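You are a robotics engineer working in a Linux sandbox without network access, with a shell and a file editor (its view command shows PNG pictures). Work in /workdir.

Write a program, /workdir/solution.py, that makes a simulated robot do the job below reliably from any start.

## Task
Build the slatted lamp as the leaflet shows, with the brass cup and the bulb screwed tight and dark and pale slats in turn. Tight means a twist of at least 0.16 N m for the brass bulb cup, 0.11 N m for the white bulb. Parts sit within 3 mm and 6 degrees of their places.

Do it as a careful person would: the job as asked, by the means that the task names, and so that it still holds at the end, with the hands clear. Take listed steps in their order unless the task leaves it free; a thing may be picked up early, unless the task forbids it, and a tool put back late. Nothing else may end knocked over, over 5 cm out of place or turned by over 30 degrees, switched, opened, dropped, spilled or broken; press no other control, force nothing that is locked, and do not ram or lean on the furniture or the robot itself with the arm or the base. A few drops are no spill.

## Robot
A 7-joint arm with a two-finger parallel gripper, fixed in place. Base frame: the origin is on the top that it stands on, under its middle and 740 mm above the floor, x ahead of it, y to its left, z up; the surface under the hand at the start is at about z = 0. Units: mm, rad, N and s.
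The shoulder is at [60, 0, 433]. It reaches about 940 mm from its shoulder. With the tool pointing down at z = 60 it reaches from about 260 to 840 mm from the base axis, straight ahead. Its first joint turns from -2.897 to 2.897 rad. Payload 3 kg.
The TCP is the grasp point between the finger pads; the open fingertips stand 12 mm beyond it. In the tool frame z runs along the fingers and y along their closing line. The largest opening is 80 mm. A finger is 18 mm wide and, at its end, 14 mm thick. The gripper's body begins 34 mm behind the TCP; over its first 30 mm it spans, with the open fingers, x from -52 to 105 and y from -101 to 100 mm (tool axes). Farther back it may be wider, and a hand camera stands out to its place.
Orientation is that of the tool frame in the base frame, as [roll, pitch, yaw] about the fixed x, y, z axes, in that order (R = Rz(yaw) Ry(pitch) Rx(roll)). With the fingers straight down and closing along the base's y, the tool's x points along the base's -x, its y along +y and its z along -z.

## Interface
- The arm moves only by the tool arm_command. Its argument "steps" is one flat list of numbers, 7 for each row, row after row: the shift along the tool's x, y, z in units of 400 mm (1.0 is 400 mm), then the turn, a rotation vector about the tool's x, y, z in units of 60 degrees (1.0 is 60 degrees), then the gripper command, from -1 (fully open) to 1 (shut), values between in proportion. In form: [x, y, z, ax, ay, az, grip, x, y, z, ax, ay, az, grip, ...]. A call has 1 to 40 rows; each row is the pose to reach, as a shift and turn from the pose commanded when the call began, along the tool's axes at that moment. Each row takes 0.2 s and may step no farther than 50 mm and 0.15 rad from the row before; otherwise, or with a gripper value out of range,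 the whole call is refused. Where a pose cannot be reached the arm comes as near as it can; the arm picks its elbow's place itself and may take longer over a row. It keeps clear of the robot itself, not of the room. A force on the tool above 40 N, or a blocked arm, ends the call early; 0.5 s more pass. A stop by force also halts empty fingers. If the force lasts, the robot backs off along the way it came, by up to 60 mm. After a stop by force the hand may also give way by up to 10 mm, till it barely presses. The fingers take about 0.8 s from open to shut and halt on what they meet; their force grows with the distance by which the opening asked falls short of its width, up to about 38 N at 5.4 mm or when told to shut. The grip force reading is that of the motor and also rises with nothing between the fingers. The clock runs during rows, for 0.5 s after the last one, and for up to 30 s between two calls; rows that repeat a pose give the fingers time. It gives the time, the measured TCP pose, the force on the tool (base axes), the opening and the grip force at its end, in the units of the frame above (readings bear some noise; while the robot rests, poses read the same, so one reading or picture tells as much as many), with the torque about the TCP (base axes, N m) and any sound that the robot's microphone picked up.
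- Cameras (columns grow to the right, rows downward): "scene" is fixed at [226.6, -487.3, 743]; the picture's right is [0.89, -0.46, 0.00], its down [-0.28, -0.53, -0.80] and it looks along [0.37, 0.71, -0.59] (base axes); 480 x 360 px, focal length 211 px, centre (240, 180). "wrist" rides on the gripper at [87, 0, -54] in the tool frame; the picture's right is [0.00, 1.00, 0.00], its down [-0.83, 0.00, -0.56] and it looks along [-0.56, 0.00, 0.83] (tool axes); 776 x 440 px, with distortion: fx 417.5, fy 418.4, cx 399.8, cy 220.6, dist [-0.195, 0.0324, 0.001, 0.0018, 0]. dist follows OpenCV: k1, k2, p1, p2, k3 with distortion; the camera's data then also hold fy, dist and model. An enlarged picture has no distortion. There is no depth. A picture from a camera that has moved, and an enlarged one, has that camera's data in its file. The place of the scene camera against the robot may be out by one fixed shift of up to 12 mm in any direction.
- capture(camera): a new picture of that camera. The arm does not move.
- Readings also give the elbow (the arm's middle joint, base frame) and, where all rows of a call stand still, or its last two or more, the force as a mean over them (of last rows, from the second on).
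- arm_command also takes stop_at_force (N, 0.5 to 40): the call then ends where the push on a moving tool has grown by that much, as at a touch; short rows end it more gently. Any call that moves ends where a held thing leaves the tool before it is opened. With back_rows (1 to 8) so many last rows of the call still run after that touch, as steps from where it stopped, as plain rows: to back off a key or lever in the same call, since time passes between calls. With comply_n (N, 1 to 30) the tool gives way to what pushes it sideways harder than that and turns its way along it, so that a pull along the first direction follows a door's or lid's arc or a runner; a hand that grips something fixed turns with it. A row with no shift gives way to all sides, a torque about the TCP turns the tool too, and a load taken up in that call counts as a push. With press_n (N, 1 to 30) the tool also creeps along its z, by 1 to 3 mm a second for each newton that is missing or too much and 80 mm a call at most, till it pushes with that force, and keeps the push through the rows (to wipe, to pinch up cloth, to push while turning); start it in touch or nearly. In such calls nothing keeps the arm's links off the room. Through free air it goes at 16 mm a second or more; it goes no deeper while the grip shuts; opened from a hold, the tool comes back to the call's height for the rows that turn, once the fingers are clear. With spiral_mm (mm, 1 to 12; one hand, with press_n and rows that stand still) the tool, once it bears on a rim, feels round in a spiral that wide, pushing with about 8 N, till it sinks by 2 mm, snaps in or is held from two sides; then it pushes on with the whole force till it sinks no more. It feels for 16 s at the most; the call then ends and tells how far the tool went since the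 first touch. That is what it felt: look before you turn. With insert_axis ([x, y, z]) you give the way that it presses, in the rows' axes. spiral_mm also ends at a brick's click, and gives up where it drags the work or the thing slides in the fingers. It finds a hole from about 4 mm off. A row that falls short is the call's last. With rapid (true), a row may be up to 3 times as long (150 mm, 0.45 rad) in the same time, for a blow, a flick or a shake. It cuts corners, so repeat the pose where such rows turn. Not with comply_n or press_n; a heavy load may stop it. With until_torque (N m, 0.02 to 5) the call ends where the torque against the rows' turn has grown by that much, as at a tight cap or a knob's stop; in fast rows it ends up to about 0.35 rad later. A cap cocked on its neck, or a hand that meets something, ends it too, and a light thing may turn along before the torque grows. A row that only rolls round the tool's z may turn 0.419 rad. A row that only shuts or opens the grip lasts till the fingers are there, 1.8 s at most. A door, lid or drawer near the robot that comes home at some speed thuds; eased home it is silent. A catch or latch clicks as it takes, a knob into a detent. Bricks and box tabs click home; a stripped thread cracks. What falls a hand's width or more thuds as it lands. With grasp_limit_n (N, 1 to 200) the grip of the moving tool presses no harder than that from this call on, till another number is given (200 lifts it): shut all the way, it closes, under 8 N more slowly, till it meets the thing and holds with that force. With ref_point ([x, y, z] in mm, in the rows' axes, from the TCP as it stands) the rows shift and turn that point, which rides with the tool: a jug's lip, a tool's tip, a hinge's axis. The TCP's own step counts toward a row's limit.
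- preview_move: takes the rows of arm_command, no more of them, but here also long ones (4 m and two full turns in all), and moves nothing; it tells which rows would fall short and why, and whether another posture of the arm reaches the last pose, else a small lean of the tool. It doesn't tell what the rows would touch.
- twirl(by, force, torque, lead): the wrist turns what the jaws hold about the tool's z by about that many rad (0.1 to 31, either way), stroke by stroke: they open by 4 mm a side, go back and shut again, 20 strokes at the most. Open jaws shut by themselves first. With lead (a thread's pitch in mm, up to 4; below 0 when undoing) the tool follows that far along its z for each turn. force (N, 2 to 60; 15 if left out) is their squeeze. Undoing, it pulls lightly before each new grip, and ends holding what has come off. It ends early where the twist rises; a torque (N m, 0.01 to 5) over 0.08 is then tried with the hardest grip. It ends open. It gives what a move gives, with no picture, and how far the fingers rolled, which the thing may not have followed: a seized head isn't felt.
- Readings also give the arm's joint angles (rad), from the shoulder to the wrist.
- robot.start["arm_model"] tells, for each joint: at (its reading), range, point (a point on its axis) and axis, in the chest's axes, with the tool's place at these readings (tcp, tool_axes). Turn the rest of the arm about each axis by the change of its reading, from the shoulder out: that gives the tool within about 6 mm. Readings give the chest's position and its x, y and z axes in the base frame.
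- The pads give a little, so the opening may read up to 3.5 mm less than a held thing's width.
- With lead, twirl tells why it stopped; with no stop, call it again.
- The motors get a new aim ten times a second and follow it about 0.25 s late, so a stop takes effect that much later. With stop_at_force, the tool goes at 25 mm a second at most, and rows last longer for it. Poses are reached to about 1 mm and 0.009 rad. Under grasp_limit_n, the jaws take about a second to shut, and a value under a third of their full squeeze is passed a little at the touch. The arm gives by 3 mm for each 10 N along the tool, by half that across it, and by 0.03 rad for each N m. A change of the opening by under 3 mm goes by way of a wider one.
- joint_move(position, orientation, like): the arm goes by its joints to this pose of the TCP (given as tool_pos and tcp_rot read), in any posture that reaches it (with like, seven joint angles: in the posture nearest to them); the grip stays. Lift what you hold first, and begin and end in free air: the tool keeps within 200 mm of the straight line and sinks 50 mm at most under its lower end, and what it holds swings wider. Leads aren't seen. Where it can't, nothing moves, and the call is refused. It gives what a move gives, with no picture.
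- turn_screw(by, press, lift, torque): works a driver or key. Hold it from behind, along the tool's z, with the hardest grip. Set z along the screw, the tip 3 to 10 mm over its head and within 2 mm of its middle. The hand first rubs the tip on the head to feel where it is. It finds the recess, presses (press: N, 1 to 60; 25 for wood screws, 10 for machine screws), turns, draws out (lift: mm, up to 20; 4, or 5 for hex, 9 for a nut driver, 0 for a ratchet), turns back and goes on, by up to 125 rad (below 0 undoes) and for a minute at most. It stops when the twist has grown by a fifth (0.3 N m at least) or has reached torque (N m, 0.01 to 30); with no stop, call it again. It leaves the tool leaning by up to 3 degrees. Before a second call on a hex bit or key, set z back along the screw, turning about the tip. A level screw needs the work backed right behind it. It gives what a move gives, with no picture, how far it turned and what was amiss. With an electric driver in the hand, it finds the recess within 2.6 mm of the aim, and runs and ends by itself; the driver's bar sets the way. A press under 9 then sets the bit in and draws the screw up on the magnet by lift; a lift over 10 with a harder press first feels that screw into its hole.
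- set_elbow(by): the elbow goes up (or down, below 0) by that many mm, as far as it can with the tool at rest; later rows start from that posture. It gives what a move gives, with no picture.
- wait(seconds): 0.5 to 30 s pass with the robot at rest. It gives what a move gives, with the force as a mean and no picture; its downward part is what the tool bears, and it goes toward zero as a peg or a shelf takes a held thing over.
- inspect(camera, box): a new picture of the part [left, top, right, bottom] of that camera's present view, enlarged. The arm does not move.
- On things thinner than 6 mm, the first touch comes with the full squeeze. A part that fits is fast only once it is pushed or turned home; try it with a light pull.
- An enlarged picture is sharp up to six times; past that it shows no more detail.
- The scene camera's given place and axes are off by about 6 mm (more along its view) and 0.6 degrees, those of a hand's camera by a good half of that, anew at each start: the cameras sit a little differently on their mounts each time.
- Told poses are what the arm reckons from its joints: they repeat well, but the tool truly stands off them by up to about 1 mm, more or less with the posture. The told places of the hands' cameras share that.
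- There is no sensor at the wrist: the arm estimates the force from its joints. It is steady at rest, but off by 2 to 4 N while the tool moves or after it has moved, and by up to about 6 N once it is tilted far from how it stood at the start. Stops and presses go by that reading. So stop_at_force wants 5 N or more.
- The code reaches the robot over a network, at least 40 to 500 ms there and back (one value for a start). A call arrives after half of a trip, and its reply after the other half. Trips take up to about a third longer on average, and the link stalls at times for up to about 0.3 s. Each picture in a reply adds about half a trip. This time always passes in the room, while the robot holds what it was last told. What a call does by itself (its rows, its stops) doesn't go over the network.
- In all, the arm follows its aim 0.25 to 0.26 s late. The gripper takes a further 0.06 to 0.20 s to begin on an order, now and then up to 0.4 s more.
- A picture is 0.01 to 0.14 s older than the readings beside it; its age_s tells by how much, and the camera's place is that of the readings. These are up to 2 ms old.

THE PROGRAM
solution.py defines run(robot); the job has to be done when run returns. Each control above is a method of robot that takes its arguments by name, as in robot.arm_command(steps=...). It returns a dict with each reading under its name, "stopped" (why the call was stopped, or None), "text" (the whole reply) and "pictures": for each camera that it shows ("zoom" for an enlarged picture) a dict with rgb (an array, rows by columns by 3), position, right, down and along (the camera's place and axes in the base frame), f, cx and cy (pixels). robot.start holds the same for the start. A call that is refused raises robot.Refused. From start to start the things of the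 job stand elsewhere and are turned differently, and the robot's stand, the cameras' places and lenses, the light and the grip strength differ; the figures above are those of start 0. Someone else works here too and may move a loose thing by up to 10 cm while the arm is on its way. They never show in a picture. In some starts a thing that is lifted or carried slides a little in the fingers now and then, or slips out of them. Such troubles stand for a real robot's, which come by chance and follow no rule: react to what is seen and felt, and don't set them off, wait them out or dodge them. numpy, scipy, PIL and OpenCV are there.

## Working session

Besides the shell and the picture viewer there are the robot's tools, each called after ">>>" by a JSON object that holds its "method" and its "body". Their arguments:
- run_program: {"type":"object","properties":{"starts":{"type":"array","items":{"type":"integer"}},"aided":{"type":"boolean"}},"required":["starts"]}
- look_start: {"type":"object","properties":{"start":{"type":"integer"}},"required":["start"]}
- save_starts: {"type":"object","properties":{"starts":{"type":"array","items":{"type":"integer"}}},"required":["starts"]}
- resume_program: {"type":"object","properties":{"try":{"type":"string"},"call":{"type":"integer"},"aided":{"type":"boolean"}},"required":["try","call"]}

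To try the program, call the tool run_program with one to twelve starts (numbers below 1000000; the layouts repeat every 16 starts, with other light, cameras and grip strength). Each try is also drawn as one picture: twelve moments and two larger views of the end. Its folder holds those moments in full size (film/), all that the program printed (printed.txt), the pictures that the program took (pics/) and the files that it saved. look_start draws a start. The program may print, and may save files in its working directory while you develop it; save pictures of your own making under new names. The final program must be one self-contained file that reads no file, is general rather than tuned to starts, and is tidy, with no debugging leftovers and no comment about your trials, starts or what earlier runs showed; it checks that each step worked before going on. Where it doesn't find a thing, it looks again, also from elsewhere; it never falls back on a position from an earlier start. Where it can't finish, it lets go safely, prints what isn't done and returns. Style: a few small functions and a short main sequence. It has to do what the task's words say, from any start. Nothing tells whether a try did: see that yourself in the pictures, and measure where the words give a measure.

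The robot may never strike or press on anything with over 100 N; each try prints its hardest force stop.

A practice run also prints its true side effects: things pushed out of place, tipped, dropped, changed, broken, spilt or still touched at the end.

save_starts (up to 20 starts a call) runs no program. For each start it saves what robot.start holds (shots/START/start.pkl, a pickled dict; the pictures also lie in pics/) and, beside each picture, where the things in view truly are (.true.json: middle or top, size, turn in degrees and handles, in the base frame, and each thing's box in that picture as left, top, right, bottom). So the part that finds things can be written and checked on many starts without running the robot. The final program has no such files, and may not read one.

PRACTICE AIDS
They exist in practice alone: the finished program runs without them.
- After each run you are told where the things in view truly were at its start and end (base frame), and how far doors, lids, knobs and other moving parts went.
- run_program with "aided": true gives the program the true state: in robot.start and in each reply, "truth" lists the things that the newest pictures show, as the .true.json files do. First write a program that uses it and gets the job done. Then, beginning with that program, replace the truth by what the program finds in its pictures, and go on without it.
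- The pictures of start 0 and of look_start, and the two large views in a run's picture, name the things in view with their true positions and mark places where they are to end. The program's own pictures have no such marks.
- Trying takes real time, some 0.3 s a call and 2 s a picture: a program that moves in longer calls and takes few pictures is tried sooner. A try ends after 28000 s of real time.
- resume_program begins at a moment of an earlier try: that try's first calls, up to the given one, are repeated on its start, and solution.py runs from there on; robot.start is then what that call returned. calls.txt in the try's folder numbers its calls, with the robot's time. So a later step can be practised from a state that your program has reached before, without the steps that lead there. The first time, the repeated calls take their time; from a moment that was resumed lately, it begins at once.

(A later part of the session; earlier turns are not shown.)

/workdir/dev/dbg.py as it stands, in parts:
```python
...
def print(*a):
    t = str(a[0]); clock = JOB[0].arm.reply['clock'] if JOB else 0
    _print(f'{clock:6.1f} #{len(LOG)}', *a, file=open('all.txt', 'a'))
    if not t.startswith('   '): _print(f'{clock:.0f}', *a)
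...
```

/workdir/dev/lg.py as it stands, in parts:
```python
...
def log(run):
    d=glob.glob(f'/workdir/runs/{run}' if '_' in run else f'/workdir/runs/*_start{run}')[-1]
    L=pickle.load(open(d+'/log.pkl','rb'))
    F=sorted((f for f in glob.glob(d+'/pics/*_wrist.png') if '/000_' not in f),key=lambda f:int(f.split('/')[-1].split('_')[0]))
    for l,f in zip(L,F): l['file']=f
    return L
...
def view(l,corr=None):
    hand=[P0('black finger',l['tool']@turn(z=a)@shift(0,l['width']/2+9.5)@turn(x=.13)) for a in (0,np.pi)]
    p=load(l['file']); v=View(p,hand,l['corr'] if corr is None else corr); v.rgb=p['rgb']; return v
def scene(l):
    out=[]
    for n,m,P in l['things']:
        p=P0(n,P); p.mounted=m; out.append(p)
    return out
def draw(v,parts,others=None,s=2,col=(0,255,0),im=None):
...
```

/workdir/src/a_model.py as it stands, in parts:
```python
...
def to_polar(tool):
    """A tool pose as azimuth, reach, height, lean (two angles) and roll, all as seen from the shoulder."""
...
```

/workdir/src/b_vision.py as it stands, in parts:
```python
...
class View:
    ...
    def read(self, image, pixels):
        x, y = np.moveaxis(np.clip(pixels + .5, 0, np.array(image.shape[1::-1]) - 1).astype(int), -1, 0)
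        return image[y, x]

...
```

>>> {"method": "run_program", "body": {"starts": [201,204,208,209,211,212,213,216,218,219,222,223], "aided": true}}

```text
start 201: the program did not end by itself; ended at 127 s after 67 calls; force stops 0; side effects: none; picture: runs/031_start201/film.png
truly, at the start (base frame, mm): weighted lamp foot middle [492.0, 471.0, 94.0], turned 176.0 degrees; walnut cone middle [388.0, 65.0, 14.0], turned -121.0 degrees; maple ball middle [119.0, 287.0, 20.0], turned -67.0 degrees; red disc middle [497.0, 124.0, 8.0], turned 175.0 degrees; cherry spool middle [158.0, 66.0, 16.0], turned 3.0 degrees; slotted hub middle [-7.0, 283.0, 12.0], turned 108.0 degrees; walnut slat middle [540.0, 305.0, 62.0], turned 0.0 degrees; maple slat middle [660.0, 305.0, 62.0], turned 0.0 degrees; walnut slat middle [600.0, 375.0, 62.0], turned 0.0 degrees; maple slat middle [600.0, 305.0, 62.0], turned 0.0 degrees; walnut slat middle [720.0, 305.0, 62.0], turned 0.0 degrees; maple slat middle [540.0, 375.0, 62.0], turned 0.0 degrees; walnut slat middle [660.0, 375.0, 62.0], turned 0.0 degrees; maple slat middle [720.0, 375.0, 62.0], turned 0.0 degrees; brass bulb cup middle [346.0, 191.0, 24.0], turned 23.0 degrees; white bulb middle [376.0, 318.0, 40.0], turned 29.0 degrees
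truly, at the end (base frame, mm): weighted lamp foot middle [492.0, 471.0, 94.0], turned 176.0 degrees; walnut cone middle [388.0, 65.0, 14.0], turned -121.0 degrees; maple ball middle [119.0, 287.0, 20.0], turned -67.0 degrees; red disc middle [497.0, 124.0, 8.0], turned 175.0 degrees; cherry spool middle [158.0, 66.0, 16.0], turned 3.0 degrees; slotted hub middle [-7.0, 283.0, 12.0], turned 108.0 degrees; walnut slat middle [540.0, 305.0, 62.0], turned 0.0 degrees; maple slat middle [660.0, 305.0, 62.0], turned 0.0 degrees; walnut slat middle [600.0, 375.0, 62.0], turned 0.0 degrees; maple slat middle [600.0, 305.0, 62.0], turned 0.0 degrees; walnut slat middle [720.0, 305.0, 62.0], turned 0.0 degrees; maple slat middle [540.0, 375.0, 62.0], turned 0.0 degrees; walnut slat middle [660.0, 375.0, 62.0], turned 0.0 degrees; maple slat middle [720.0, 375.0, 62.0], turned 0.0 degrees; brass bulb cup middle [346.0, 191.0, 24.0], turned 23.0 degrees; white bulb middle [376.0, 318.0, 40.0], turned 29.0 degrees

start 204: the program ran to its end; ended at 939 s after 405 calls; force stops 0; side effects: none; picture: runs/031_start204/film.png
truly, at the start (base frame, mm): weighted lamp foot middle [571.0, 189.0, 94.0], turned 0.0 degrees; walnut cone middle [367.0, 141.0, 14.0], turned -125.0 degrees; maple ball middle [439.0, 255.0, 20.0], turned -156.0 degrees; red disc middle [526.0, 334.0, 8.0], turned -1.0 degrees; cherry spool middle [301.0, 338.0, 16.0], turned 97.0 degrees; slotted hub middle [234.0, 84.0, 12.0], turned -64.0 degrees; walnut slat middle [690.0, 255.0, 62.0], turned 0.0 degrees; maple slat middle [810.0, 255.0, 62.0], turned 0.0 degrees; walnut slat middle [750.0, 325.0, 62.0], turned 0.0 degrees; maple slat middle [750.0, 255.0, 62.0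], turned 0.0 degrees; walnut slat middle [870.0, 255.0, 62.0], turned 0.0 degrees; maple slat middle [690.0, 325.0, 62.0], turned 0.0 degrees; walnut slat middle [810.0, 325.0, 62.0], turned 0.0 degrees; maple slat middle [870.0, 325.0, 62.0], turned 0.0 degrees; brass bulb cup middle [632.0, 65.0, 24.0], turned 83.0 degrees; white bulb middle [426.0, 359.0, 40.0], turned -109.0 degrees
truly, at the end (base frame, mm): weighted lamp foot middle [453.0, -43.0, 94.0], turned 0.0 degrees; walnut cone middle [453.0, -42.0, 47.0], turned -153.0 degrees; maple ball middle [453.0, -43.0, 81.0], turned 159.0 degrees; red disc middle [453.0, -43.0, 109.0], turned -52.0 degrees; slotted hub middle [453.0, -43.0, 161.0], turned -92.0 degrees; walnut slat middle [452.0, -91.0, 207.0], turned -2.0 degrees; maple slat middle [486.0, -77.0, 207.0], turned 44.0 degrees; walnut slat middle [454.0, 5.0, 207.0], turned -2.0 degrees; maple slat middle [417.0, -76.0, 207.0], turned -47.0 degrees; walnut slat middle [404.0, -41.0, 207.0], turned -91.0 degrees; maple slat middle [487.0, -10.0, 207.0], turned -47.0 degrees; walnut slat middle [501.0, -44.0, 207.0], turned 89.0 degrees; maple slat middle [420.0, -7.0, 207.0], turned -136.0 degrees; brass bulb cup middle [453.0, -43.0, 196.0], turned 44.0 degrees; white bulb middle [453.0, -43.0, 237.0], turned -156.0 degrees
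939 The lamp is built.

start 208: the program ran to its end; ended at 4127 s after 2356 calls; force stops 1, the hardest at 40 N; side effects: none; picture: runs/031_start208/film.png
truly, at the start (base frame, mm): weighted lamp foot middle [337.0, 274.0, 94.0], turned 102.0 degrees; walnut cone middle [764.0, 421.0, 14.0], turned -52.0 degrees; maple ball middle [625.0, 89.0, 20.0], turned -80.0 degrees; red disc middle [543.0, 473.0, 8.0], turned -15.0 degrees; cherry spool middle [565.0, 263.0, 16.0], turned -47.0 degrees; slotted hub middle [664.0, 560.0, 12.0], turned 67.0 degrees; walnut slat middle [435.0, 145.0, 62.0], turned -135.0 degrees; maple slat middle [350.0, 60.0, 62.0], turned -135.0 degrees; walnut slat middle [442.0, 53.0, 62.0], turned -135.0 degrees; maple slat middle [392.0, 103.0, 62.0], turned -135.0 degrees; walnut slat middle [308.0, 18.0, 62.0], turned -135.0 degrees; maple slat middle [484.0, 96.0, 62.0], turned -135.0 degrees; walnut slat middle [400.0, 11.0, 62.0], turned -135.0 degrees; maple slat middle [357.0, -32.0, 62.0], turned -135.0 degrees; brass bulb cup middle [501.0, 47.0, 24.0], turned 69.0 degrees; white bulb middle [569.0, 380.0, 40.0], turned -139.0 degrees
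truly, at the end (base frame, mm): weighted lamp foot middle [336.0, 273.0, 94.0], turned 100.0 degrees; walnut cone middle [336.0, 273.0, 47.0], turned -6.0 degrees; maple ball middle [336.0, 273.0, 81.0], turned -44.0 degrees; slotted hub middle [336.0, 273.0, 161.0], turned 77.0 degrees; walnut slat middle [435.0, 145.0, 62.0], turned -135.0 degrees; maple slat middle [350.0, 60.0, 62.0], turned -135.0 degrees; walnut slat middle [442.0, 53.0, 62.0], turned -135.0 degrees; maple slat middle [392.0, 103.0, 62.0], turned -135.0 degrees; walnut slat middle [308.0, 18.0, 62.0], turned -135.0 degrees; maple slat middle [484.0, 96.0, 62.0], turned -135.0 degrees; walnut slat middle [357.0, 297.0, 165.0], turned -150.0 degrees; maple slat middle [357.0, -32.0, 62.0], turned -135.0 degrees; brass bulb cup middle [336.0, 273.0, 196.0], turned 37.0 degrees; white bulb middle [336.0, 273.0, 237.0], turned -141.0 degrees
127 the walnut cone or something else met the fingers too early
360 stop stopped in row 8: the held thing left the tool; the commanded pose is  thud False [503.2, 54.9, 291.3] tilt 7 [-0.8, -0.4, -1.7] [0.091, -0.035, 0.009, 2.498, 0.133, 0.77, 0.705]
360 the brass cup has left the fingers
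669 slid walnut slat 0.47 [23.3  0.1 -2.8] [6.9 4.4 0. ]
673 slid walnut slat 0.41 [25.  -0.1  6.5] [11.6  7.4  0.1]
674 stop stopped in row 2: the force on the tool passed its limit at 40 N (the  None False [376.2, 292.9, 276.2] tilt 15 [-2.2, 1.1, -2.2] [0.55, -0.04, 0.264, 2.559, -0.372, 0.731, -1.026]
722 the walnut slat is not on the lamp
908 the walnut slat is nowhere to be seen
1104 the walnut slat is nowhere to be seen
1301 the walnut slat is nowhere to be seen
1506 the walnut slat is nowhere to be seen
1713 the walnut slat is nowhere to be seen
1904 the walnut slat is nowhere to be seen
2107 the walnut slat is nowhere to be seen
2309 the walnut slat is nowhere to be seen
2506 the walnut slat is nowhere to be seen
2707 the walnut slat is nowhere to be seen
2910 the walnut slat is nowhere to be seen
3113 the walnut slat is nowhere to be seen
3307 the walnut slat is nowhere to be seen
3506 the walnut slat is nowhere to be seen
3712 the walnut slat is nowhere to be seen
3919 the walnut slat is nowhere to be seen
4119 the walnut slat is nowhere to be seen
4127 Not in place: walnut slat, walnut slat, walnut slat, walnut slat, maple slat, maple slat, maple slat, maple slat

start 209: the program ran to its end; ended at 873 s after 392 calls; force stops 0; side effects: none; picture: runs/031_start209/film.png
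truly, at the start (base frame, mm): weighted lamp foot middle [47.0, 460.0, 94.0], turned -130.0 degrees; walnut cone middle [351.0, 304.0, 14.0], turned 2.0 degrees; maple ball middle [350.0, 525.0, 20.0], turned 139.0 degrees; red disc middle [86.0, 612.0, 8.0], turned 41.0 degrees; cherry spool middle [199.0, 798.0, 16.0], turned -10.0 degrees; slotted hub middle [80.0, 790.0, 12.0], turned 64.0 degrees; walnut slat middle [205.0, 310.0, 62.0], turned -90.0 degrees; maple slat middle [205.0, 190.0, 62.0], turned -90.0 degrees; walnut slat middle [275.0, 250.0, 62.0], turned -90.0 degrees; maple slat middle [205.0, 250.0, 62.0], turned -90.0 degrees; walnut slat middle [205.0, 130.0, 62.0], turned -90.0 degrees; maple slat middle [275.0, 310.0, 62.0], turned -90.0 degrees; walnut slat middle [275.0, 190.0, 62.0], turned -90.0 degrees; maple slat middle [275.0, 130.0, 62.0], turned -90.0 degrees; brass bulb cup middle [231.0, 514.0, 24.0], turned -48.0 degrees; white bulb middle [193.0, 444.0, 40.0], turned -16.0 degrees
truly, at the end (base frame, mm): weighted lamp foot middle [47.0, 458.0, 94.0], turned -132.0 degrees; slotted hub middle [47.0, 459.0, 161.0], turned 50.0 degrees; walnut slat middle [95.0, 463.0, 207.0], turned -84.0 degrees; maple slat middle [10.0, 490.0, 207.0], turned -130.0 degrees; walnut slat middle [-1.0, 454.0, 207.0], turned -85.0 degrees; maple slat middle [77.0, 495.0, 207.0], turned -40.0 degrees; walnut slat middle [51.0, 411.0, 207.0], turned 5.0 degrees; maple slat middle [16.0, 422.0, 207.0], turned -40.0 degrees; walnut slat middle [42.0, 506.0, 207.0], turned 5.0 degrees; maple slat middle [84.0, 428.0, 207.0], turned -130.0 degrees; brass bulb cup middle [47.0, 458.0, 196.0], turned -54.0 degrees; white bulb middle [47.0, 458.0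, 237.0], turned 5.0 degrees
758 slid maple slat 0.83 [-0.2  0.   1.5] [ 0.9  1.1 -0. ]
873 The lamp is built.

start 211: the program ran to its end; ended at 960 s after 463 calls; force stops 0; side effects: none; picture: runs/031_start211/film.png
truly, at the start (base frame, mm): weighted lamp foot middle [335.0, 246.0, 94.0], turned 155.0 degrees; walnut cone middle [469.0, 113.0, 14.0], turned -154.0 degrees; maple ball middle [460.0, 408.0, 20.0], turned -33.0 degrees; red disc middle [250.0, 115.0, 8.0], turned 111.0 degrees; cherry spool middle [505.0, 307.0, 16.0], turned 26.0 degrees; slotted hub middle [676.0, 428.0, 12.0], turned 93.0 degrees; walnut slat middle [329.0, -32.0, 62.0], turned -135.0 degrees; maple slat middle [244.0, -117.0, 62.0], turned -135.0 degrees; walnut slat middle [336.0, -124.0, 62.0], turned -135.0 degrees; maple slat middle [286.0, -74.0, 62.0], turned -135.0 degrees; walnut slat middle [202.0, -159.0, 62.0], turned -135.0 degrees; maple slat middle [378.0, -81.0, 62.0], turned -135.0 degrees; walnut slat middle [293.0, -166.0, 62.0], turned -135.0 degrees; maple slat middle [251.0, -209.0, 62.0], turned -135.0 degrees; brass bulb cup middle [525.0, 209.0, 24.0], turned 70.0 degrees; white bulb middle [395.0, 1.0, 40.0], turned -103.0 degrees
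truly, at the end (base frame, mm): weighted lamp foot middle [334.0, 245.0, 94.0], turned 152.0 degrees; walnut cone middle [334.0, 245.0, 47.0], turned -132.0 degrees; maple ball middle [333.0, 244.0, 81.0], turned -35.0 degrees; slotted hub middle [334.0, 245.0, 161.0], turned 86.0 degrees; walnut slat middle [286.0, 248.0, 207.0], turned -94.0 degrees; maple slat middle [303.0, 281.0, 207.0], turned -139.0 degrees; walnut slat middle [382.0, 242.0, 207.0], turned -94.0 degrees; maple slat middle [298.0, 213.0, 207.0], turned -49.0 degrees; walnut slat middle [331.0, 197.0, 207.0], turned 176.0 degrees; maple slat middle [370.0, 276.0, 207.0], turned -49.0 degrees; walnut slat middle [337.0, 293.0, 207.0], turned -4.0 degrees; maple slat middle [366.0, 209.0, 207.0], turned -139.0 degrees; brass bulb cup middle [334.0, 245.0, 196.0], turned 60.0 degrees; white bulb middle [334.0, 245.0, 237.0], turned -7.0 degrees
201 the red disc is not where it was
254 stop stopped in row 8: the held thing left the tool; the commanded pose is  thud False [243.8, 178.3, 209.8] tilt 18 [0.3, -1.0, -0.5] [1.422, -0.267, -0.745, 2.958, -0.307, 0.717, -2.267]
254 the red disc has left the fingers
960 The lamp is built.

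start 212: the program ran to its end; ended at 855 s after 450 calls; force stops 0; side effects: none; picture: runs/031_start212/film.png
truly, at the start (base frame, mm): weighted lamp foot middle [442.0, 333.0, 94.0], turned -177.0 degrees; walnut cone middle [183.0, 283.0, 14.0], turned 176.0 degrees; maple ball middle [242.0, 144.0, 20.0], turned 85.0 degrees; red disc middle [347.0, 486.0, 8.0], turned -55.0 degrees; cherry spool middle [392.0, 142.0, 16.0], turned 112.0 degrees; slotted hub middle [80.0, 390.0, 12.0], turned -87.0 degrees; walnut slat middle [590.0, 355.0, 62.0], turned 0.0 degrees; maple slat middle [710.0, 355.0, 62.0], turned 0.0 degrees; walnut slat middle [650.0, 425.0, 62.0], turned 0.0 degrees; maple slat middle [650.0, 355.0, 62.0], turned 0.0 degrees; walnut slat middle [770.0, 355.0, 62.0], turned 0.0 degrees; maple slat middle [590.0, 425.0, 62.0], turned 0.0 degrees; walnut slat middle [710.0, 425.0, 62.0], turned 0.0 degrees; maple slat middle [770.0, 425.0, 62.0], turned 0.0 degrees; brass bulb cup middle [216.0, 433.0, 24.0], turned -153.0 degrees; white bulb middle [438.0, 524.0, 40.0], turned 30.0 degrees
truly, at the end (base frame, mm): weighted lamp foot middle [442.0, 333.0, 94.0], turned -177.0 degrees; walnut cone middle [442.0, 333.0, 47.0], turned 151.0 degrees; slotted hub middle [442.0, 334.0, 161.0], turned -137.0 degrees; walnut slat middle [407.0, 301.0, 207.0], turned -47.0 degrees; maple slat middle [441.0, 286.0, 207.0], turned -2.0 degrees; walnut slat middle [409.0, 369.0, 207.0], turned 43.0 degrees; maple slat middle [444.0, 381.0, 207.0], turned -2.0 degrees; walnut slat middle [477.0, 366.0, 207.0], turned 133.0 degrees; maple slat middle [490.0, 332.0, 207.0], turned 88.0 degrees; walnut slat middle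 [475.0, 299.0, 207.0], turned 43.0 degrees; maple slat middle [395.0, 335.0, 207.0], turned 89.0 degrees; brass bulb cup middle [442.0, 333.0, 196.0], turned 155.0 degrees; white bulb middle [442.0, 333.0, 237.0], turned 29.0 degrees
114 stop stopped in row 1: the held thing left the tool; the commanded pose is  None False [183.5, 283.0, 59.6] tilt 0 [-1.8, -1.6, 0.7] [1.201, 0.555, -0.075, 2.84, -0.161, -0.258, -0.492]
114 the walnut cone has left the fingers
674 slid walnut slat 0.72 [1.3 0.  4.7] [0.4 0.4 0. ]
675 the walnut slat does not go in
703 the walnut slat does not go in
713 slid walnut slat 0.65 [4.3 0.2 1.3] [ 1.7  1.6 -0. ]
732 the walnut slat does not go in
738 slid walnut slat 0.78 [ 9.1 -0.1 -1.7] [ 4.6  4.4 -0. ]
856 The lamp is built.

start 213: the program ran to its end; ended at 824 s after 432 calls; force stops 0; side effects: none; picture: runs/031_start213/film.png
truly, at the start (base frame, mm): weighted lamp foot middle [421.0, -234.0, 94.0], turned -85.0 degrees; walnut cone middle [559.0, -230.0, 14.0], turned 173.0 degrees; maple ball middle [615.0, -122.0, 20.0], turned 106.0 degrees; red disc middle [285.0, -208.0, 8.0], turned -107.0 degrees; cherry spool middle [691.0, -182.0, 16.0], turned 65.0 degrees; slotted hub middle [827.0, -351.0, 12.0], turned 82.0 degrees; walnut slat middle [260.0, -305.0, 62.0], turned 180.0 degrees; maple slat middle [140.0, -305.0, 62.0], turned 180.0 degrees; walnut slat middle [200.0, -375.0, 62.0], turned 180.0 degrees; maple slat middle [200.0, -305.0, 62.0], turned 180.0 degrees; walnut slat middle [80.0, -305.0, 62.0], turned 180.0 degrees; maple slat middle [260.0, -375.0, 62.0], turned 180.0 degrees; walnut slat middle [140.0, -375.0, 62.0], turned 180.0 degrees; maple slat middle [80.0,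 -375.0, 62.0], turned 180.0 degrees; brass bulb cup middle [313.0, -390.0, 24.0], turned 110.0 degrees; white bulb middle [550.0, -328.0, 40.0], turned -90.0 degrees
truly, at the end (base frame, mm): weighted lamp foot middle [420.0, -233.0, 94.0], turned -87.0 degrees; walnut cone middle [421.0, -233.0, 47.0], turned 155.0 degrees; slotted hub middle [421.0, -233.0, 161.0], turned 165.0 degrees; walnut slat middle [408.0, -280.0, 207.0], turned 165.0 degrees; maple slat middle [462.0, -209.0, 207.0], turned 121.0 degrees; walnut slat middle [467.0, -246.0, 207.0], turned -105.0 degrees; maple slat middle [380.0, -258.0, 207.0], turned 120.0 degrees; walnut slat middle [433.0, -187.0, 207.0], turned 166.0 degrees; maple slat middle [397.0, -192.0, 207.0], turned -150.0 degrees; walnut slat middle [374.0, -221.0, 207.0], turned -105.0 degrees; maple slat middle [445.0, -274.0, 207.0], turned -150.0 degrees; brass bulb cup middle [420.0, -233.0, 196.0], turned 116.0 degrees; white bulb middle [420.0, -233.0, 237.0], turned -86.0 degrees
177 the red disc or something else met the fingers too early
251 the cherry spool is not where it was
824 The lamp is built.

start 216: the program ran to its end; ended at 775 s after 392 calls; force stops 0; side effects: none; picture: runs/031_start216/film.png
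truly, at the start (base frame, mm): weighted lamp foot middle [353.0, -85.0, 94.0], turned 34.0 degrees; walnut cone middle [674.0, 43.0, 14.0], turned 164.0 degrees; maple ball middle [545.0, -238.0, 20.0], turned -108.0 degrees; red disc middle [711.0, -176.0, 8.0], turned 34.0 degrees; cherry spool middle [763.0, -285.0, 16.0], turned -39.0 degrees; slotted hub middle [852.0, -23.0, 12.0], turned -80.0 degrees; walnut slat middle [360.0, -205.0, 62.0], turned 180.0 degrees; maple slat middle [240.0, -205.0, 62.0], turned 180.0 degrees; walnut slat middle [300.0, -275.0, 62.0], turned 180.0 degrees; maple slat middle [300.0, -205.0, 62.0], turned 180.0 degrees; walnut slat middle [180.0, -205.0, 62.0], turned 180.0 degrees; maple slat middle [360.0, -275.0, 62.0], turned 180.0 degrees; walnut slat middle [240.0, -275.0, 62.0], turned 180.0 degrees; maple slat middle [180.0, -275.0, 62.0], turned 180.0 degrees; brass bulb cup middle [835.0, -200.0, 24.0], turned 133.0 degrees; white bulb middle [531.0, -120.0, 40.0], turned 101.0 degrees
truly, at the end (base frame, mm): weighted lamp foot middle [433.0, 53.0, 94.0], turned -48.0 degrees; walnut cone middle [433.0, 53.0, 47.0], turned 82.0 degrees; maple ball middle [433.0, 53.0, 81.0], turned -160.0 degrees; red disc middle [432.0, 53.0, 109.0], turned -32.0 degrees; slotted hub middle [433.0, 53.0, 161.0], turned -153.0 degrees; walnut slat middle [412.0, 96.0, 207.0], turned -153.0 degrees; maple slat middle [448.0, 99.0, 207.0], turned 161.0 degrees; walnut slat middle [454.0, 10.0, 207.0], turned -153.0 degrees; maple slat middle [418.0, 7.0, 207.0], turned 162.0 degrees; walnut slat middle [390.0, 32.0, 207.0], turned 116.0 degrees; maple slat middle [478.0, 38.0, 207.0], turned -109.0 degrees; walnut slat middle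 [476.0, 75.0, 207.0], turned -64.0 degrees; maple slat middle [388.0, 69.0, 207.0], turned -108.0 degrees; brass bulb cup middle [433.0, 53.0, 196.0], turned 63.0 degrees; white bulb middle [433.0, 53.0, 237.0], turned 122.0 degrees
775 The lamp is built.

start 218: the program ran to its end; ended at 1039 s after 495 calls; force stops 0; side effects: none; picture: runs/031_start218/film.png
truly, at the start (base frame, mm): weighted lamp foot middle [45.0, 369.0, 94.0], turned 129.0 degrees; walnut cone middle [117.0, 696.0, 14.0], turned 125.0 degrees; maple ball middle [324.0, 422.0, 20.0], turned -148.0 degrees; red disc middle [223.0, 405.0, 8.0], turned 174.0 degrees; cherry spool middle [187.0, 475.0, 16.0], turned 50.0 degrees; slotted hub middle [156.0, 818.0, 12.0], turned -172.0 degrees; walnut slat middle [205.0, 260.0, 62.0], turned -90.0 degrees; maple slat middle [205.0, 140.0, 62.0], turned -90.0 degrees; walnut slat middle [275.0, 200.0, 62.0], turned -90.0 degrees; maple slat middle [205.0, 200.0, 62.0], turned -90.0 degrees; walnut slat middle [205.0, 80.0, 62.0], turned -90.0 degrees; maple slat middle [275.0, 260.0, 62.0], turned -90.0 degrees; walnut slat middle [275.0, 140.0, 62.0], turned -90.0 degrees; maple slat middle [275.0, 80.0, 62.0], turned -90.0 degrees; brass bulb cup middle [400.0, 412.0, 24.0], turned -99.0 degrees; white bulb middle [69.0, 550.0, 40.0], turned -116.0 degrees
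truly, at the end (base frame, mm): weighted lamp foot middle [35.0, 365.0, 94.0], turned 42.0 degrees; walnut cone middle [35.0, 364.0, 47.0], turned 48.0 degrees; maple ball middle [35.0, 365.0, 81.0], turned 153.0 degrees; slotted hub middle [35.0, 364.0, 161.0], turned -177.0 degrees; walnut slat middle [83.0, 367.0, 207.0], turned -87.0 degrees; maple slat middle [-1.0, 397.0, 207.0], turned -132.0 degrees; walnut slat middle [33.0, 412.0, 207.0], turned 3.0 degrees; maple slat middle [71.0, 332.0, 207.0], turned -132.0 degrees; walnut slat middle [37.0, 316.0, 207.0], turned 4.0 degrees; maple slat middle [67.0, 400.0, 207.0], turned -42.0 degrees; walnut slat middle [-13.0, 362.0, 207.0], turned -87.0 degrees; maple slat middle [3.0, 329.0, 207.0], turned -42.0 degrees; brass bulb cup middle [35.0, 365.0, 196.0], turned -169.0 degrees; white bulb middle [35.0, 365.0, 237.0], turned -115.0 degrees
482 the oak foot is not where it was
811 there is no way to bring the walnut slat to its place
878 there is no way to bring the walnut slat to its place
1030 slid maple slat 0.64 [ 1.8 -0.3 -1.9] [ 0.9 -0.8 -0. ]
1039 The lamp is built.

start 219: the program ran to its end; ended at 757 s after 378 calls; force stops 0; side effects: none; picture: runs/031_start219/film.png
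truly, at the start (base frame, mm): weighted lamp foot middle [499.0, 216.0, 94.0], turned -125.0 degrees; walnut cone middle [681.0, 64.0, 14.0], turned 20.0 degrees; maple ball middle [577.0, 398.0, 20.0], turned 4.0 degrees; red disc middle [355.0, 105.0, 8.0], turned -133.0 degrees; cherry spool middle [560.0, 37.0, 16.0], turned -17.0 degrees; slotted hub middle [739.0, 254.0, 12.0], turned -131.0 degrees; walnut slat middle [435.0, -67.0, 62.0], turned -135.0 degrees; maple slat middle [350.0, -152.0, 62.0], turned -135.0 degrees; walnut slat middle [442.0, -159.0, 62.0], turned -135.0 degrees; maple slat middle [392.0, -110.0, 62.0], turned -135.0 degrees; walnut slat middle [308.0, -194.0, 62.0], turned -135.0 degrees; maple slat middle [484.0, -117.0, 62.0], turned -135.0 degrees; walnut slat middle [400.0, -201.0, 62.0], turned -135.0 degrees; maple slat middle [357.0, -244.0, 62.0], turned -135.0 degrees; brass bulb cup middle [838.0, 198.0, 24.0], turned -112.0 degrees; white bulb middle [668.0, -64.0, 40.0], turned 165.0 degrees
truly, at the end (base frame, mm): weighted lamp foot middle [499.0, 213.0, 94.0], turned -121.0 degrees; walnut cone middle [499.0, 213.0, 47.0], turned 37.0 degrees; maple ball middle [499.0, 213.0, 81.0], turned -13.0 degrees; slotted hub middle [499.0, 213.0, 161.0], turned -121.0 degrees; walnut slat middle [510.0, 167.0, 207.0], turned -167.0 degrees; maple slat middle [474.0, 173.0, 207.0], turned -31.0 degrees; walnut slat middle [452.0, 202.0, 207.0], turned -76.0 degrees; maple slat middle [458.0, 238.0, 207.0], turned -121.0 degrees; walnut slat middle [488.0, 260.0, 207.0], turned -167.0 degrees; maple slat middle [540.0, 188.0, 207.0], turned -121.0 degrees; walnut slat middle [546.0, 225.0, 207.0], turned -77.0 degrees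; maple slat middle [524.0, 254.0, 207.0], turned -31.0 degrees; brass bulb cup middle [499.0, 213.0, 196.0], turned -68.0 degrees; white bulb middle [499.0, 213.0, 237.0], turned -167.0 degrees
757 The lamp is built.

start 222: the program ran to its end; ended at 831 s after 446 calls; force stops 0; side effects: none; picture: runs/031_start222/film.png
truly, at the start (base frame, mm): weighted lamp foot middle [437.0, -128.0, 94.0], turned 89.0 degrees; walnut cone middle [379.0, -318.0, 14.0], turned 162.0 degrees; maple ball middle [697.0, -308.0, 20.0], turned 172.0 degrees; red disc middle [502.0, -373.0, 8.0], turned -13.0 degrees; cherry spool middle [626.0, -144.0, 16.0], turned 179.0 degrees; slotted hub middle [812.0, -155.0, 12.0], turned 106.0 degrees; walnut slat middle [310.0, -255.0, 62.0], turned 180.0 degrees; maple slat middle [190.0, -255.0, 62.0], turned 180.0 degrees; walnut slat middle [250.0, -325.0, 62.0], turned 180.0 degrees; maple slat middle [250.0, -255.0, 62.0], turned 180.0 degrees; walnut slat middle [130.0, -255.0, 62.0], turned 180.0 degrees; maple slat middle [310.0, -325.0, 62.0], turned 180.0 degrees; walnut slat middle [190.0, -325.0, 62.0], turned 180.0 degrees; maple slat middle [130.0, -325.0, 62.0], turned 180.0 degrees; brass bulb cup middle [246.0, -170.0, 24.0], turned -88.0 degrees; white bulb middle [347.0, -399.0, 40.0], turned 103.0 degrees
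truly, at the end (base frame, mm): weighted lamp foot middle [437.0, -128.0, 94.0], turned 88.0 degrees; walnut cone middle [437.0, -128.0, 47.0], turned 143.0 degrees; slotted hub middle [437.0, -128.0, 161.0], turned 103.0 degrees; walnut slat middle [426.0, -81.0, 207.0], turned -167.0 degrees; maple slat middle [463.0, -87.0, 207.0], turned 148.0 degrees; walnut slat middle [448.0, -175.0, 207.0], turned -167.0 degrees; maple slat middle [412.0, -169.0, 207.0], turned 148.0 degrees; walnut slat middle [390.0, -139.0, 207.0], turned -77.0 degrees; maple slat middle [396.0, -103.0, 207.0], turned -122.0 degrees; walnut slat middle [483.0, -117.0, 207.0], turned -77.0 degrees; maple slat middle [477.0, -154.0, 207.0], turned -122.0 degrees; brass bulb cup middle [437.0, -128.0, 196.0], turned -82.0 degrees; white bulb middle [437.0, -128.0, 237.0], turned 149.0 degrees
189 the red disc has left the fingers
190 stop stopped in row 2: the held thing left the tool; the commanded pose is  None False [503.4, -373.5, 96.9] tilt 0 [-1.1, -0.2, 0.8] [-0.532, 0.698, -0.148, 2.046, 0.236, 0.41, 0.7]
665 the walnut slat has left the fingers
666 stop stopped in row 2: the held thing left the tool; the commanded pose is  None False [128.4, -255.6, 158.3] tilt 8 [-1.2, 1.8, 0.3] [-0.539, 0.019, -0.881, 3.032, -0.747, 0.183, -0.679]
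830 The lamp is built.

start 223: the program did not end by itself; ended at 91 s after 48 calls; force stops 0; side effects: none; picture: runs/031_start223/film.png
truly, at the start (base frame, mm): weighted lamp foot middle [420.0, -254.0, 94.0], turned 12.0 degrees; walnut cone middle [562.0, -291.0, 14.0], turned -106.0 degrees; maple ball middle [345.0, -61.0, 20.0], turned -20.0 degrees; red disc middle [826.0, -324.0, 8.0], turned 36.0 degrees; cherry spool middle [563.0, -394.0, 16.0], turned 54.0 degrees; slotted hub middle [848.0, -183.0, 12.0], turned 25.0 degrees; walnut slat middle [310.0, -255.0, 62.0], turned 180.0 degrees; maple slat middle [190.0, -255.0, 62.0], turned 180.0 degrees; walnut slat middle [250.0, -325.0, 62.0], turned 180.0 degrees; maple slat middle [250.0, -255.0, 62.0], turned 180.0 degrees; walnut slat middle [130.0, -255.0, 62.0], turned 180.0 degrees; maple slat middle [310.0, -325.0, 62.0], turned 180.0 degrees; walnut slat middle [190.0, -325.0, 62.0], turned 180.0 degrees; maple slat middle [130.0, -325.0, 62.0], turned 180.0 degrees; brass bulb cup middle [663.0, -209.0, 24.0], turned 62.0 degrees; white bulb middle [613.0, -28.0, 40.0], turned 99.0 degrees
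truly, at the end (base frame, mm): weighted lamp foot middle [420.0, -254.0, 94.0], turned 12.0 degrees; walnut cone middle [562.0, -291.0, 14.0], turned -106.0 degrees; maple ball middle [345.0, -61.0, 20.0], turned -20.0 degrees; cherry spool middle [563.0, -394.0, 16.0], turned 54.0 degrees; slotted hub middle [848.0, -183.0, 12.0], turned 25.0 degrees; walnut slat middle [310.0, -255.0, 62.0], turned 180.0 degrees; maple slat middle [190.0, -255.0, 62.0], turned 180.0 degrees; walnut slat middle [250.0, -325.0, 62.0], turned 180.0 degrees; maple slat middle [250.0, -255.0, 62.0], turned 180.0 degrees; walnut slat middle [130.0, -255.0, 62.0], turned 180.0 degrees; maple slat middle [310.0, -325.0, 62.0], turned 180.0 degrees; walnut slat middle [190.0, -325.0, 62.0], turned 180.0 degrees; maple slat middle [130.0, -325.0, 62.0], turned 180.0 degrees; brass bulb cup middle [663.0, -209.0, 24.0], turned 62.0 degrees; white bulb middle [613.0, -28.0, 40.0], turned 99.0 degrees; leaflet middle [844.0, -504.0, 133.0], turned 176.0 degrees
```

```bash
cd /workdir; for s in 201 223; do ls runs/031_start$s; cat runs/031_start$s/printed.txt | tail; cut -c1-200 runs/031_start$s/all.txt | tail -20; tail -4 runs/031_start$s/calls.txt; done; free -m; nproc
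```

```text
all.txt
calls.txt
film
film.png
log.pkl
pics
printed.txt
solution.py
  46.6 #9    locate oak foot 0.195 (array([494.1, 470.9,   0. ]), 0)
  46.6 #9    locate birch hub 0.046 (array([ -5.1, 282.8,   0. ]), 0)
  46.6 #9    locate wooden rack 0.128 (array([631.4, 339.1,   0. ]), 0)
  46.6 #9    darkness [ 0.9 -0.8 -0.8  0.9 -0.8  0.9  0.9 -0.8]
  46.6 #9    locate walnut cone 0.509 (array([389.6,  63.9,  -0. ]), 0)
  46.6 #9    locate maple ball 0.38 (array([121.1, 286.9,   0. ]), 0)
  46.6 #9    locate red disc 0.576 (array([499.3, 123. ,   0. ]), 0)
  46.6 #9    locate cherry spool 0.031 (array([158.8,  65.8,   0. ]), 0)
  46.6 #9    locate birch hub 0.046 (array([ -5.1, 282.8,   0. ]), 0)
  46.6 #9    locate brass cup 0.446 (array([347.5, 190.5,   0. ]), 0)
  46.6 #9    locate white bulb 0.263 (array([378. , 317.2,   0. ]), 0)
  46.6 #9    locate white leaflet 0.18 (array([ 26.2, 459.9,   4.2]), 31)
64 122.7 s set_elbow
65 123.5 s preview_move
66 125.9 s arm_command
67 126.3 s capture
all.txt
calls.txt
film
film.png
log.pkl
pics
printed.txt
solution.py
  40.9 #9    locate oak foot 0.215 (array([ 419.3, -254.1,    0. ]), 0)
  40.9 #9    locate birch hub 0.243 (array([ 847.1, -182.9,    0. ]), 0)
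  40.9 #9    locate wooden rack 0.112 (array([ 218.8, -289.4,   -0. ]), 0)
  40.9 #9    darkness [ 0.9 -0.8 -0.8  0.6 -0.8  0.8  0.8 -0.7]
  40.9 #9    locate walnut cone 0.414 (array([ 560.6, -290.5,    0. ]), 0)
  40.9 #9    locate maple ball 0.479 (array([344.4, -61. ,   0. ]), 0)
  40.9 #9    locate red disc 0.491 (array([ 824.6, -323.3,    0. ]), 0)
  40.9 #9    locate cherry spool 0.241 (array([ 562. , -394.1,   -0. ]), 0)
  40.9 #9    locate brass cup 0.336 (array([ 661.3, -208.2,   -0. ]), 0)
  40.9 #9    locate white bulb 0.151 (array([612.8, -28.5,   0. ]), 0)
  40.9 #9    locate white leaflet 0.294 (array([ 859.1, -408.9,    3.9]), 30)
45 87.1 s capture
46 88.0 s preview_move
47 91.1 s arm_command
48 91.2 s capture
               total        used        free      shared  buff/cache   available
Mem:            3984         344        3655          13         210        3640
Swap:              0           0           0
2
```

```bash
cd /workdir; awk '$1>640 && $1<930' runs/031_start208/all.txt | cut -c1-220; echo; awk '$1>100 && $1<160' runs/031_start208/all.txt | cut -c1-220
```

```text
 644.4 #57    twirl the twist at the wrist rose to the torque asked for 0.559 None [335.7, 272.7, 254.6]
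 645.6 #58    lamp 0.9 [-0.3 -0. ]
 645.6 #58    seat white bulb 0.96 [-0.1  0.  -0.4]
 657.5 #59    look walnut slat 0.98 [-0.6 -0.  -0. ]
 662.4 #59    pick walnut slat True reach 338 tilt 0 w 7.6 28.7 q [ 0.   0.3  0.   2.8  0.1 -0.  -0.8]
 669.1 #60    lamp 0.91 [ 0.1 -0. ]
 669.1 #60    base 0.95 [-0.2  0.1  0. ]
 669.1 #60    hand walnut slat 0.47 [0.7 1.  1. ] [0.1 0.  0. ]
 669.1 #60 slid walnut slat 0.47 [23.3  0.1 -2.8] [6.9 4.4 0. ]
 672.8 #61    lamp 0.86 [ 0.5 -0.2]
 672.8 #61    base 0.9 [-0.  0.  0.]
 672.8 #61    hand walnut slat 0.41 [0.3 0.  0. ] [0. 0. 0.]
 672.8 #61 slid walnut slat 0.41 [25.  -0.1  6.5] [11.6  7.4  0.1]
 674.5 #61 stop stopped in row 2: the force on the tool passed its limit at 40 N (the  None False [376.2, 292.9, 276.2] tilt 15 [-2.2, 1.1, -2.2] [0.55, -0.04, 0.264, 2.559, -0.372, 0.731, -1.026]
 677.4 #61    stop stopped in row 1: touch; the commanded pose now lies on the row's line None False [379.0, 293.3, 273.0] tilt 22 [0.0, -0.3, 1.7] 
 677.4 #61    lower 0 14.7 [0.0, -0.3, 1.7]
 677.4 #62    hand walnut slat 0.49 [-0.2 -0.2 -0. ] [-0.1 -0.   0. ]
 679.0 #62    stop stopped in row 1: touch; the commanded pose now lies on the row's line None False [378.9, 293.4, 272.7] tilt 22 [-0.6, -0.1, 2.0] 
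 679.0 #62    lower 1 14.4 [-0.6, -0.1, 2.0]
 679.0 #63    hand walnut slat 0.52 [ 0.1 -0.1  0.3] [ 0.  0. -0.]
 697.0 #63    stop stopped in row 1: it sank and bears again, or is held from two sides;  None False [381.1, 299.3, 259.1] tilt 23 [-1.0, -0.5, 2.6] 
 697.8 #63    lower 2 0.7 [-1.7, -1.1, 8.0]
 700.4 #64    lamp 0.84 [ 0.1 -0. ]
 700.4 #64    seat walnut slat 0.29 [ 0.1 -2.   0.2]
 721.8 #68    seat walnut slat 0.32 [-0.2  0.7  3. ]
 721.8 #68 the walnut slat is not on the lamp
 742.1 #72    locate walnut slat 0.011 (array([437.1, 139.3, 116.4]), 180)
 782.1 #79    locate walnut slat 0.038 (array([440.2, 139.8,  -2.4]), 1)
 808.4 #83    locate walnut slat 0.012 (array([438.3, 140.7, 115.3]), 179)
 846.6 #90    locate walnut slat 0 False
 871.3 #94    locate walnut slat 0.029 (array([427.2, 148.5,  12.1]), 0)
 907.9 #100    locate walnut slat 0.101 (array([428.4, 147.4,  12. ]), 0)
 907.9 #100    locate walnut slat 0.038 (array([429. , 147.3, 126.9]), 179)
 907.9 #100 the walnut slat is nowhere to be seen

 122.0 #14    look walnut cone 0.94 [ 2.2  0.9 -0. ]
 122.0 #15    look walnut cone 0.93 [0.1 0.2 0. ]
 126.0 #15    stop None None True [762.3, 420.4, 18.1] tilt 16 [-0.6, 1.3, 1.4] 
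 127.1 #15 the walnut cone or something else met the fingers too early
 146.3 #19    locate walnut cone 0.444 (array([762.8, 420.6,  -0.7]), 2)
 146.3 #19    locate walnut cone 0 False
```

```bash
cd /workdir; dmesg 2>/dev/null | tail -5; cat /sys/fs/cgroup/memory.events /sys/fs/cgroup/memory.max /sys/fs/cgroup/memory.peak 2>/dev/null; python3 - <<'E'
exec(open('/workdir/dev/lg.py').read())
L=log('208')
for i in range(58,66):
    l=L[i]; S=scene(l); t=min((t for t in l['truth'] if 'slat' in t['name'] and 'slotted' not in t['name']),key=lambda t:norm(t['centre']-l['tool'][:3,3]))
    print(i+1,l['by'][-1],l['tool'][:3,3],to_polar(l['tool'])[3:],t,l['width'])
ims=[draw(view(L[i]),[p for p in scene(L[i]) if p.pose is not None],s=1) for i in (58,59,60,61,63,65)]
cv2.imwrite('/tmp/c.png',np.vstack([np.hstack(ims[k:k+2]) for k in (0,2,4)]))
E
```

```text
59 look_at [398.6  10.7 156.1] [-0.   -0.    0.75] {'name': 'walnut slat', 'centre': [400.0, 11.0, 62.0], 'size': [30.0, 8.0, 115.0], 'yaw': -135.0, 'tilt': 0, 'foot_top_z': [5.0, 120.0]} 17.7
60 insert [374.2 298.  395.6] [-0.   -0.    1.38] {'name': 'walnut slat', 'centre': [374.0, 298.0, 330.0], 'size': [30.0, 8.0, 115.0], 'yaw': -57.0, 'tilt': 1, 'foot_top_z': [272.0, 388.0]} 6.9
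61 insert [379.6 294.1 281.1] [-0.14  0.02  1.4 ] {'name': 'walnut slat', 'centre': [383.0, 286.0, 219.0], 'size': [30.0, 8.0, 115.0], 'yaw': -58.0, 'tilt': 9, 'foot_top_z': [160.0, 278.0]} 7.1
62 lower [379.  293.3 273. ] [-0.37  0.07  1.39] {'name': 'walnut slat', 'centre': [388.0, 280.0, 219.0], 'size': [30.0, 8.0, 115.0], 'yaw': -58.0, 'tilt': 15, 'foot_top_z': [159.0, 278.0]} 7.6
63 lower [378.9 293.4 272.7] [-0.37  0.07  1.39] {'name': 'walnut slat', 'centre': [387.0, 279.0, 218.0], 'size': [30.0, 8.0, 115.0], 'yaw': -58.0, 'tilt': 16, 'foot_top_z': [159.0, 278.0]} 7.6
64 height_on_lamp [380.3 299.3 300.9] [-0.4   0.07  1.41] {'name': 'walnut slat', 'centre': [357.0, 297.0, 165.0], 'size': [30.0, 8.0, 115.0], 'yaw': -150.0, 'tilt': 90, 'foot_top_z': [161.0, 169.0]} 16.6
65 look_round [439.6 187.6 467.2] [ 0.01 -0.    1.63] {'name': 'walnut slat', 'centre': [357.0, 297.0, 165.0], 'size': [30.0, 8.0, 115.0], 'yaw': -150.0, 'tilt': 90, 'foot_top_z': [161.0, 169.0]} 16.6
66 look_round [267.3 235.  466.7] [-0.    0.   -0.32] {'name': 'walnut slat', 'centre': [357.0, 297.0, 165.0], 'size': [30.0, 8.0, 115.0], 'yaw': -150.0, 'tilt': 90, 'foot_top_z': [161.0, 169.0]} 16.6
```

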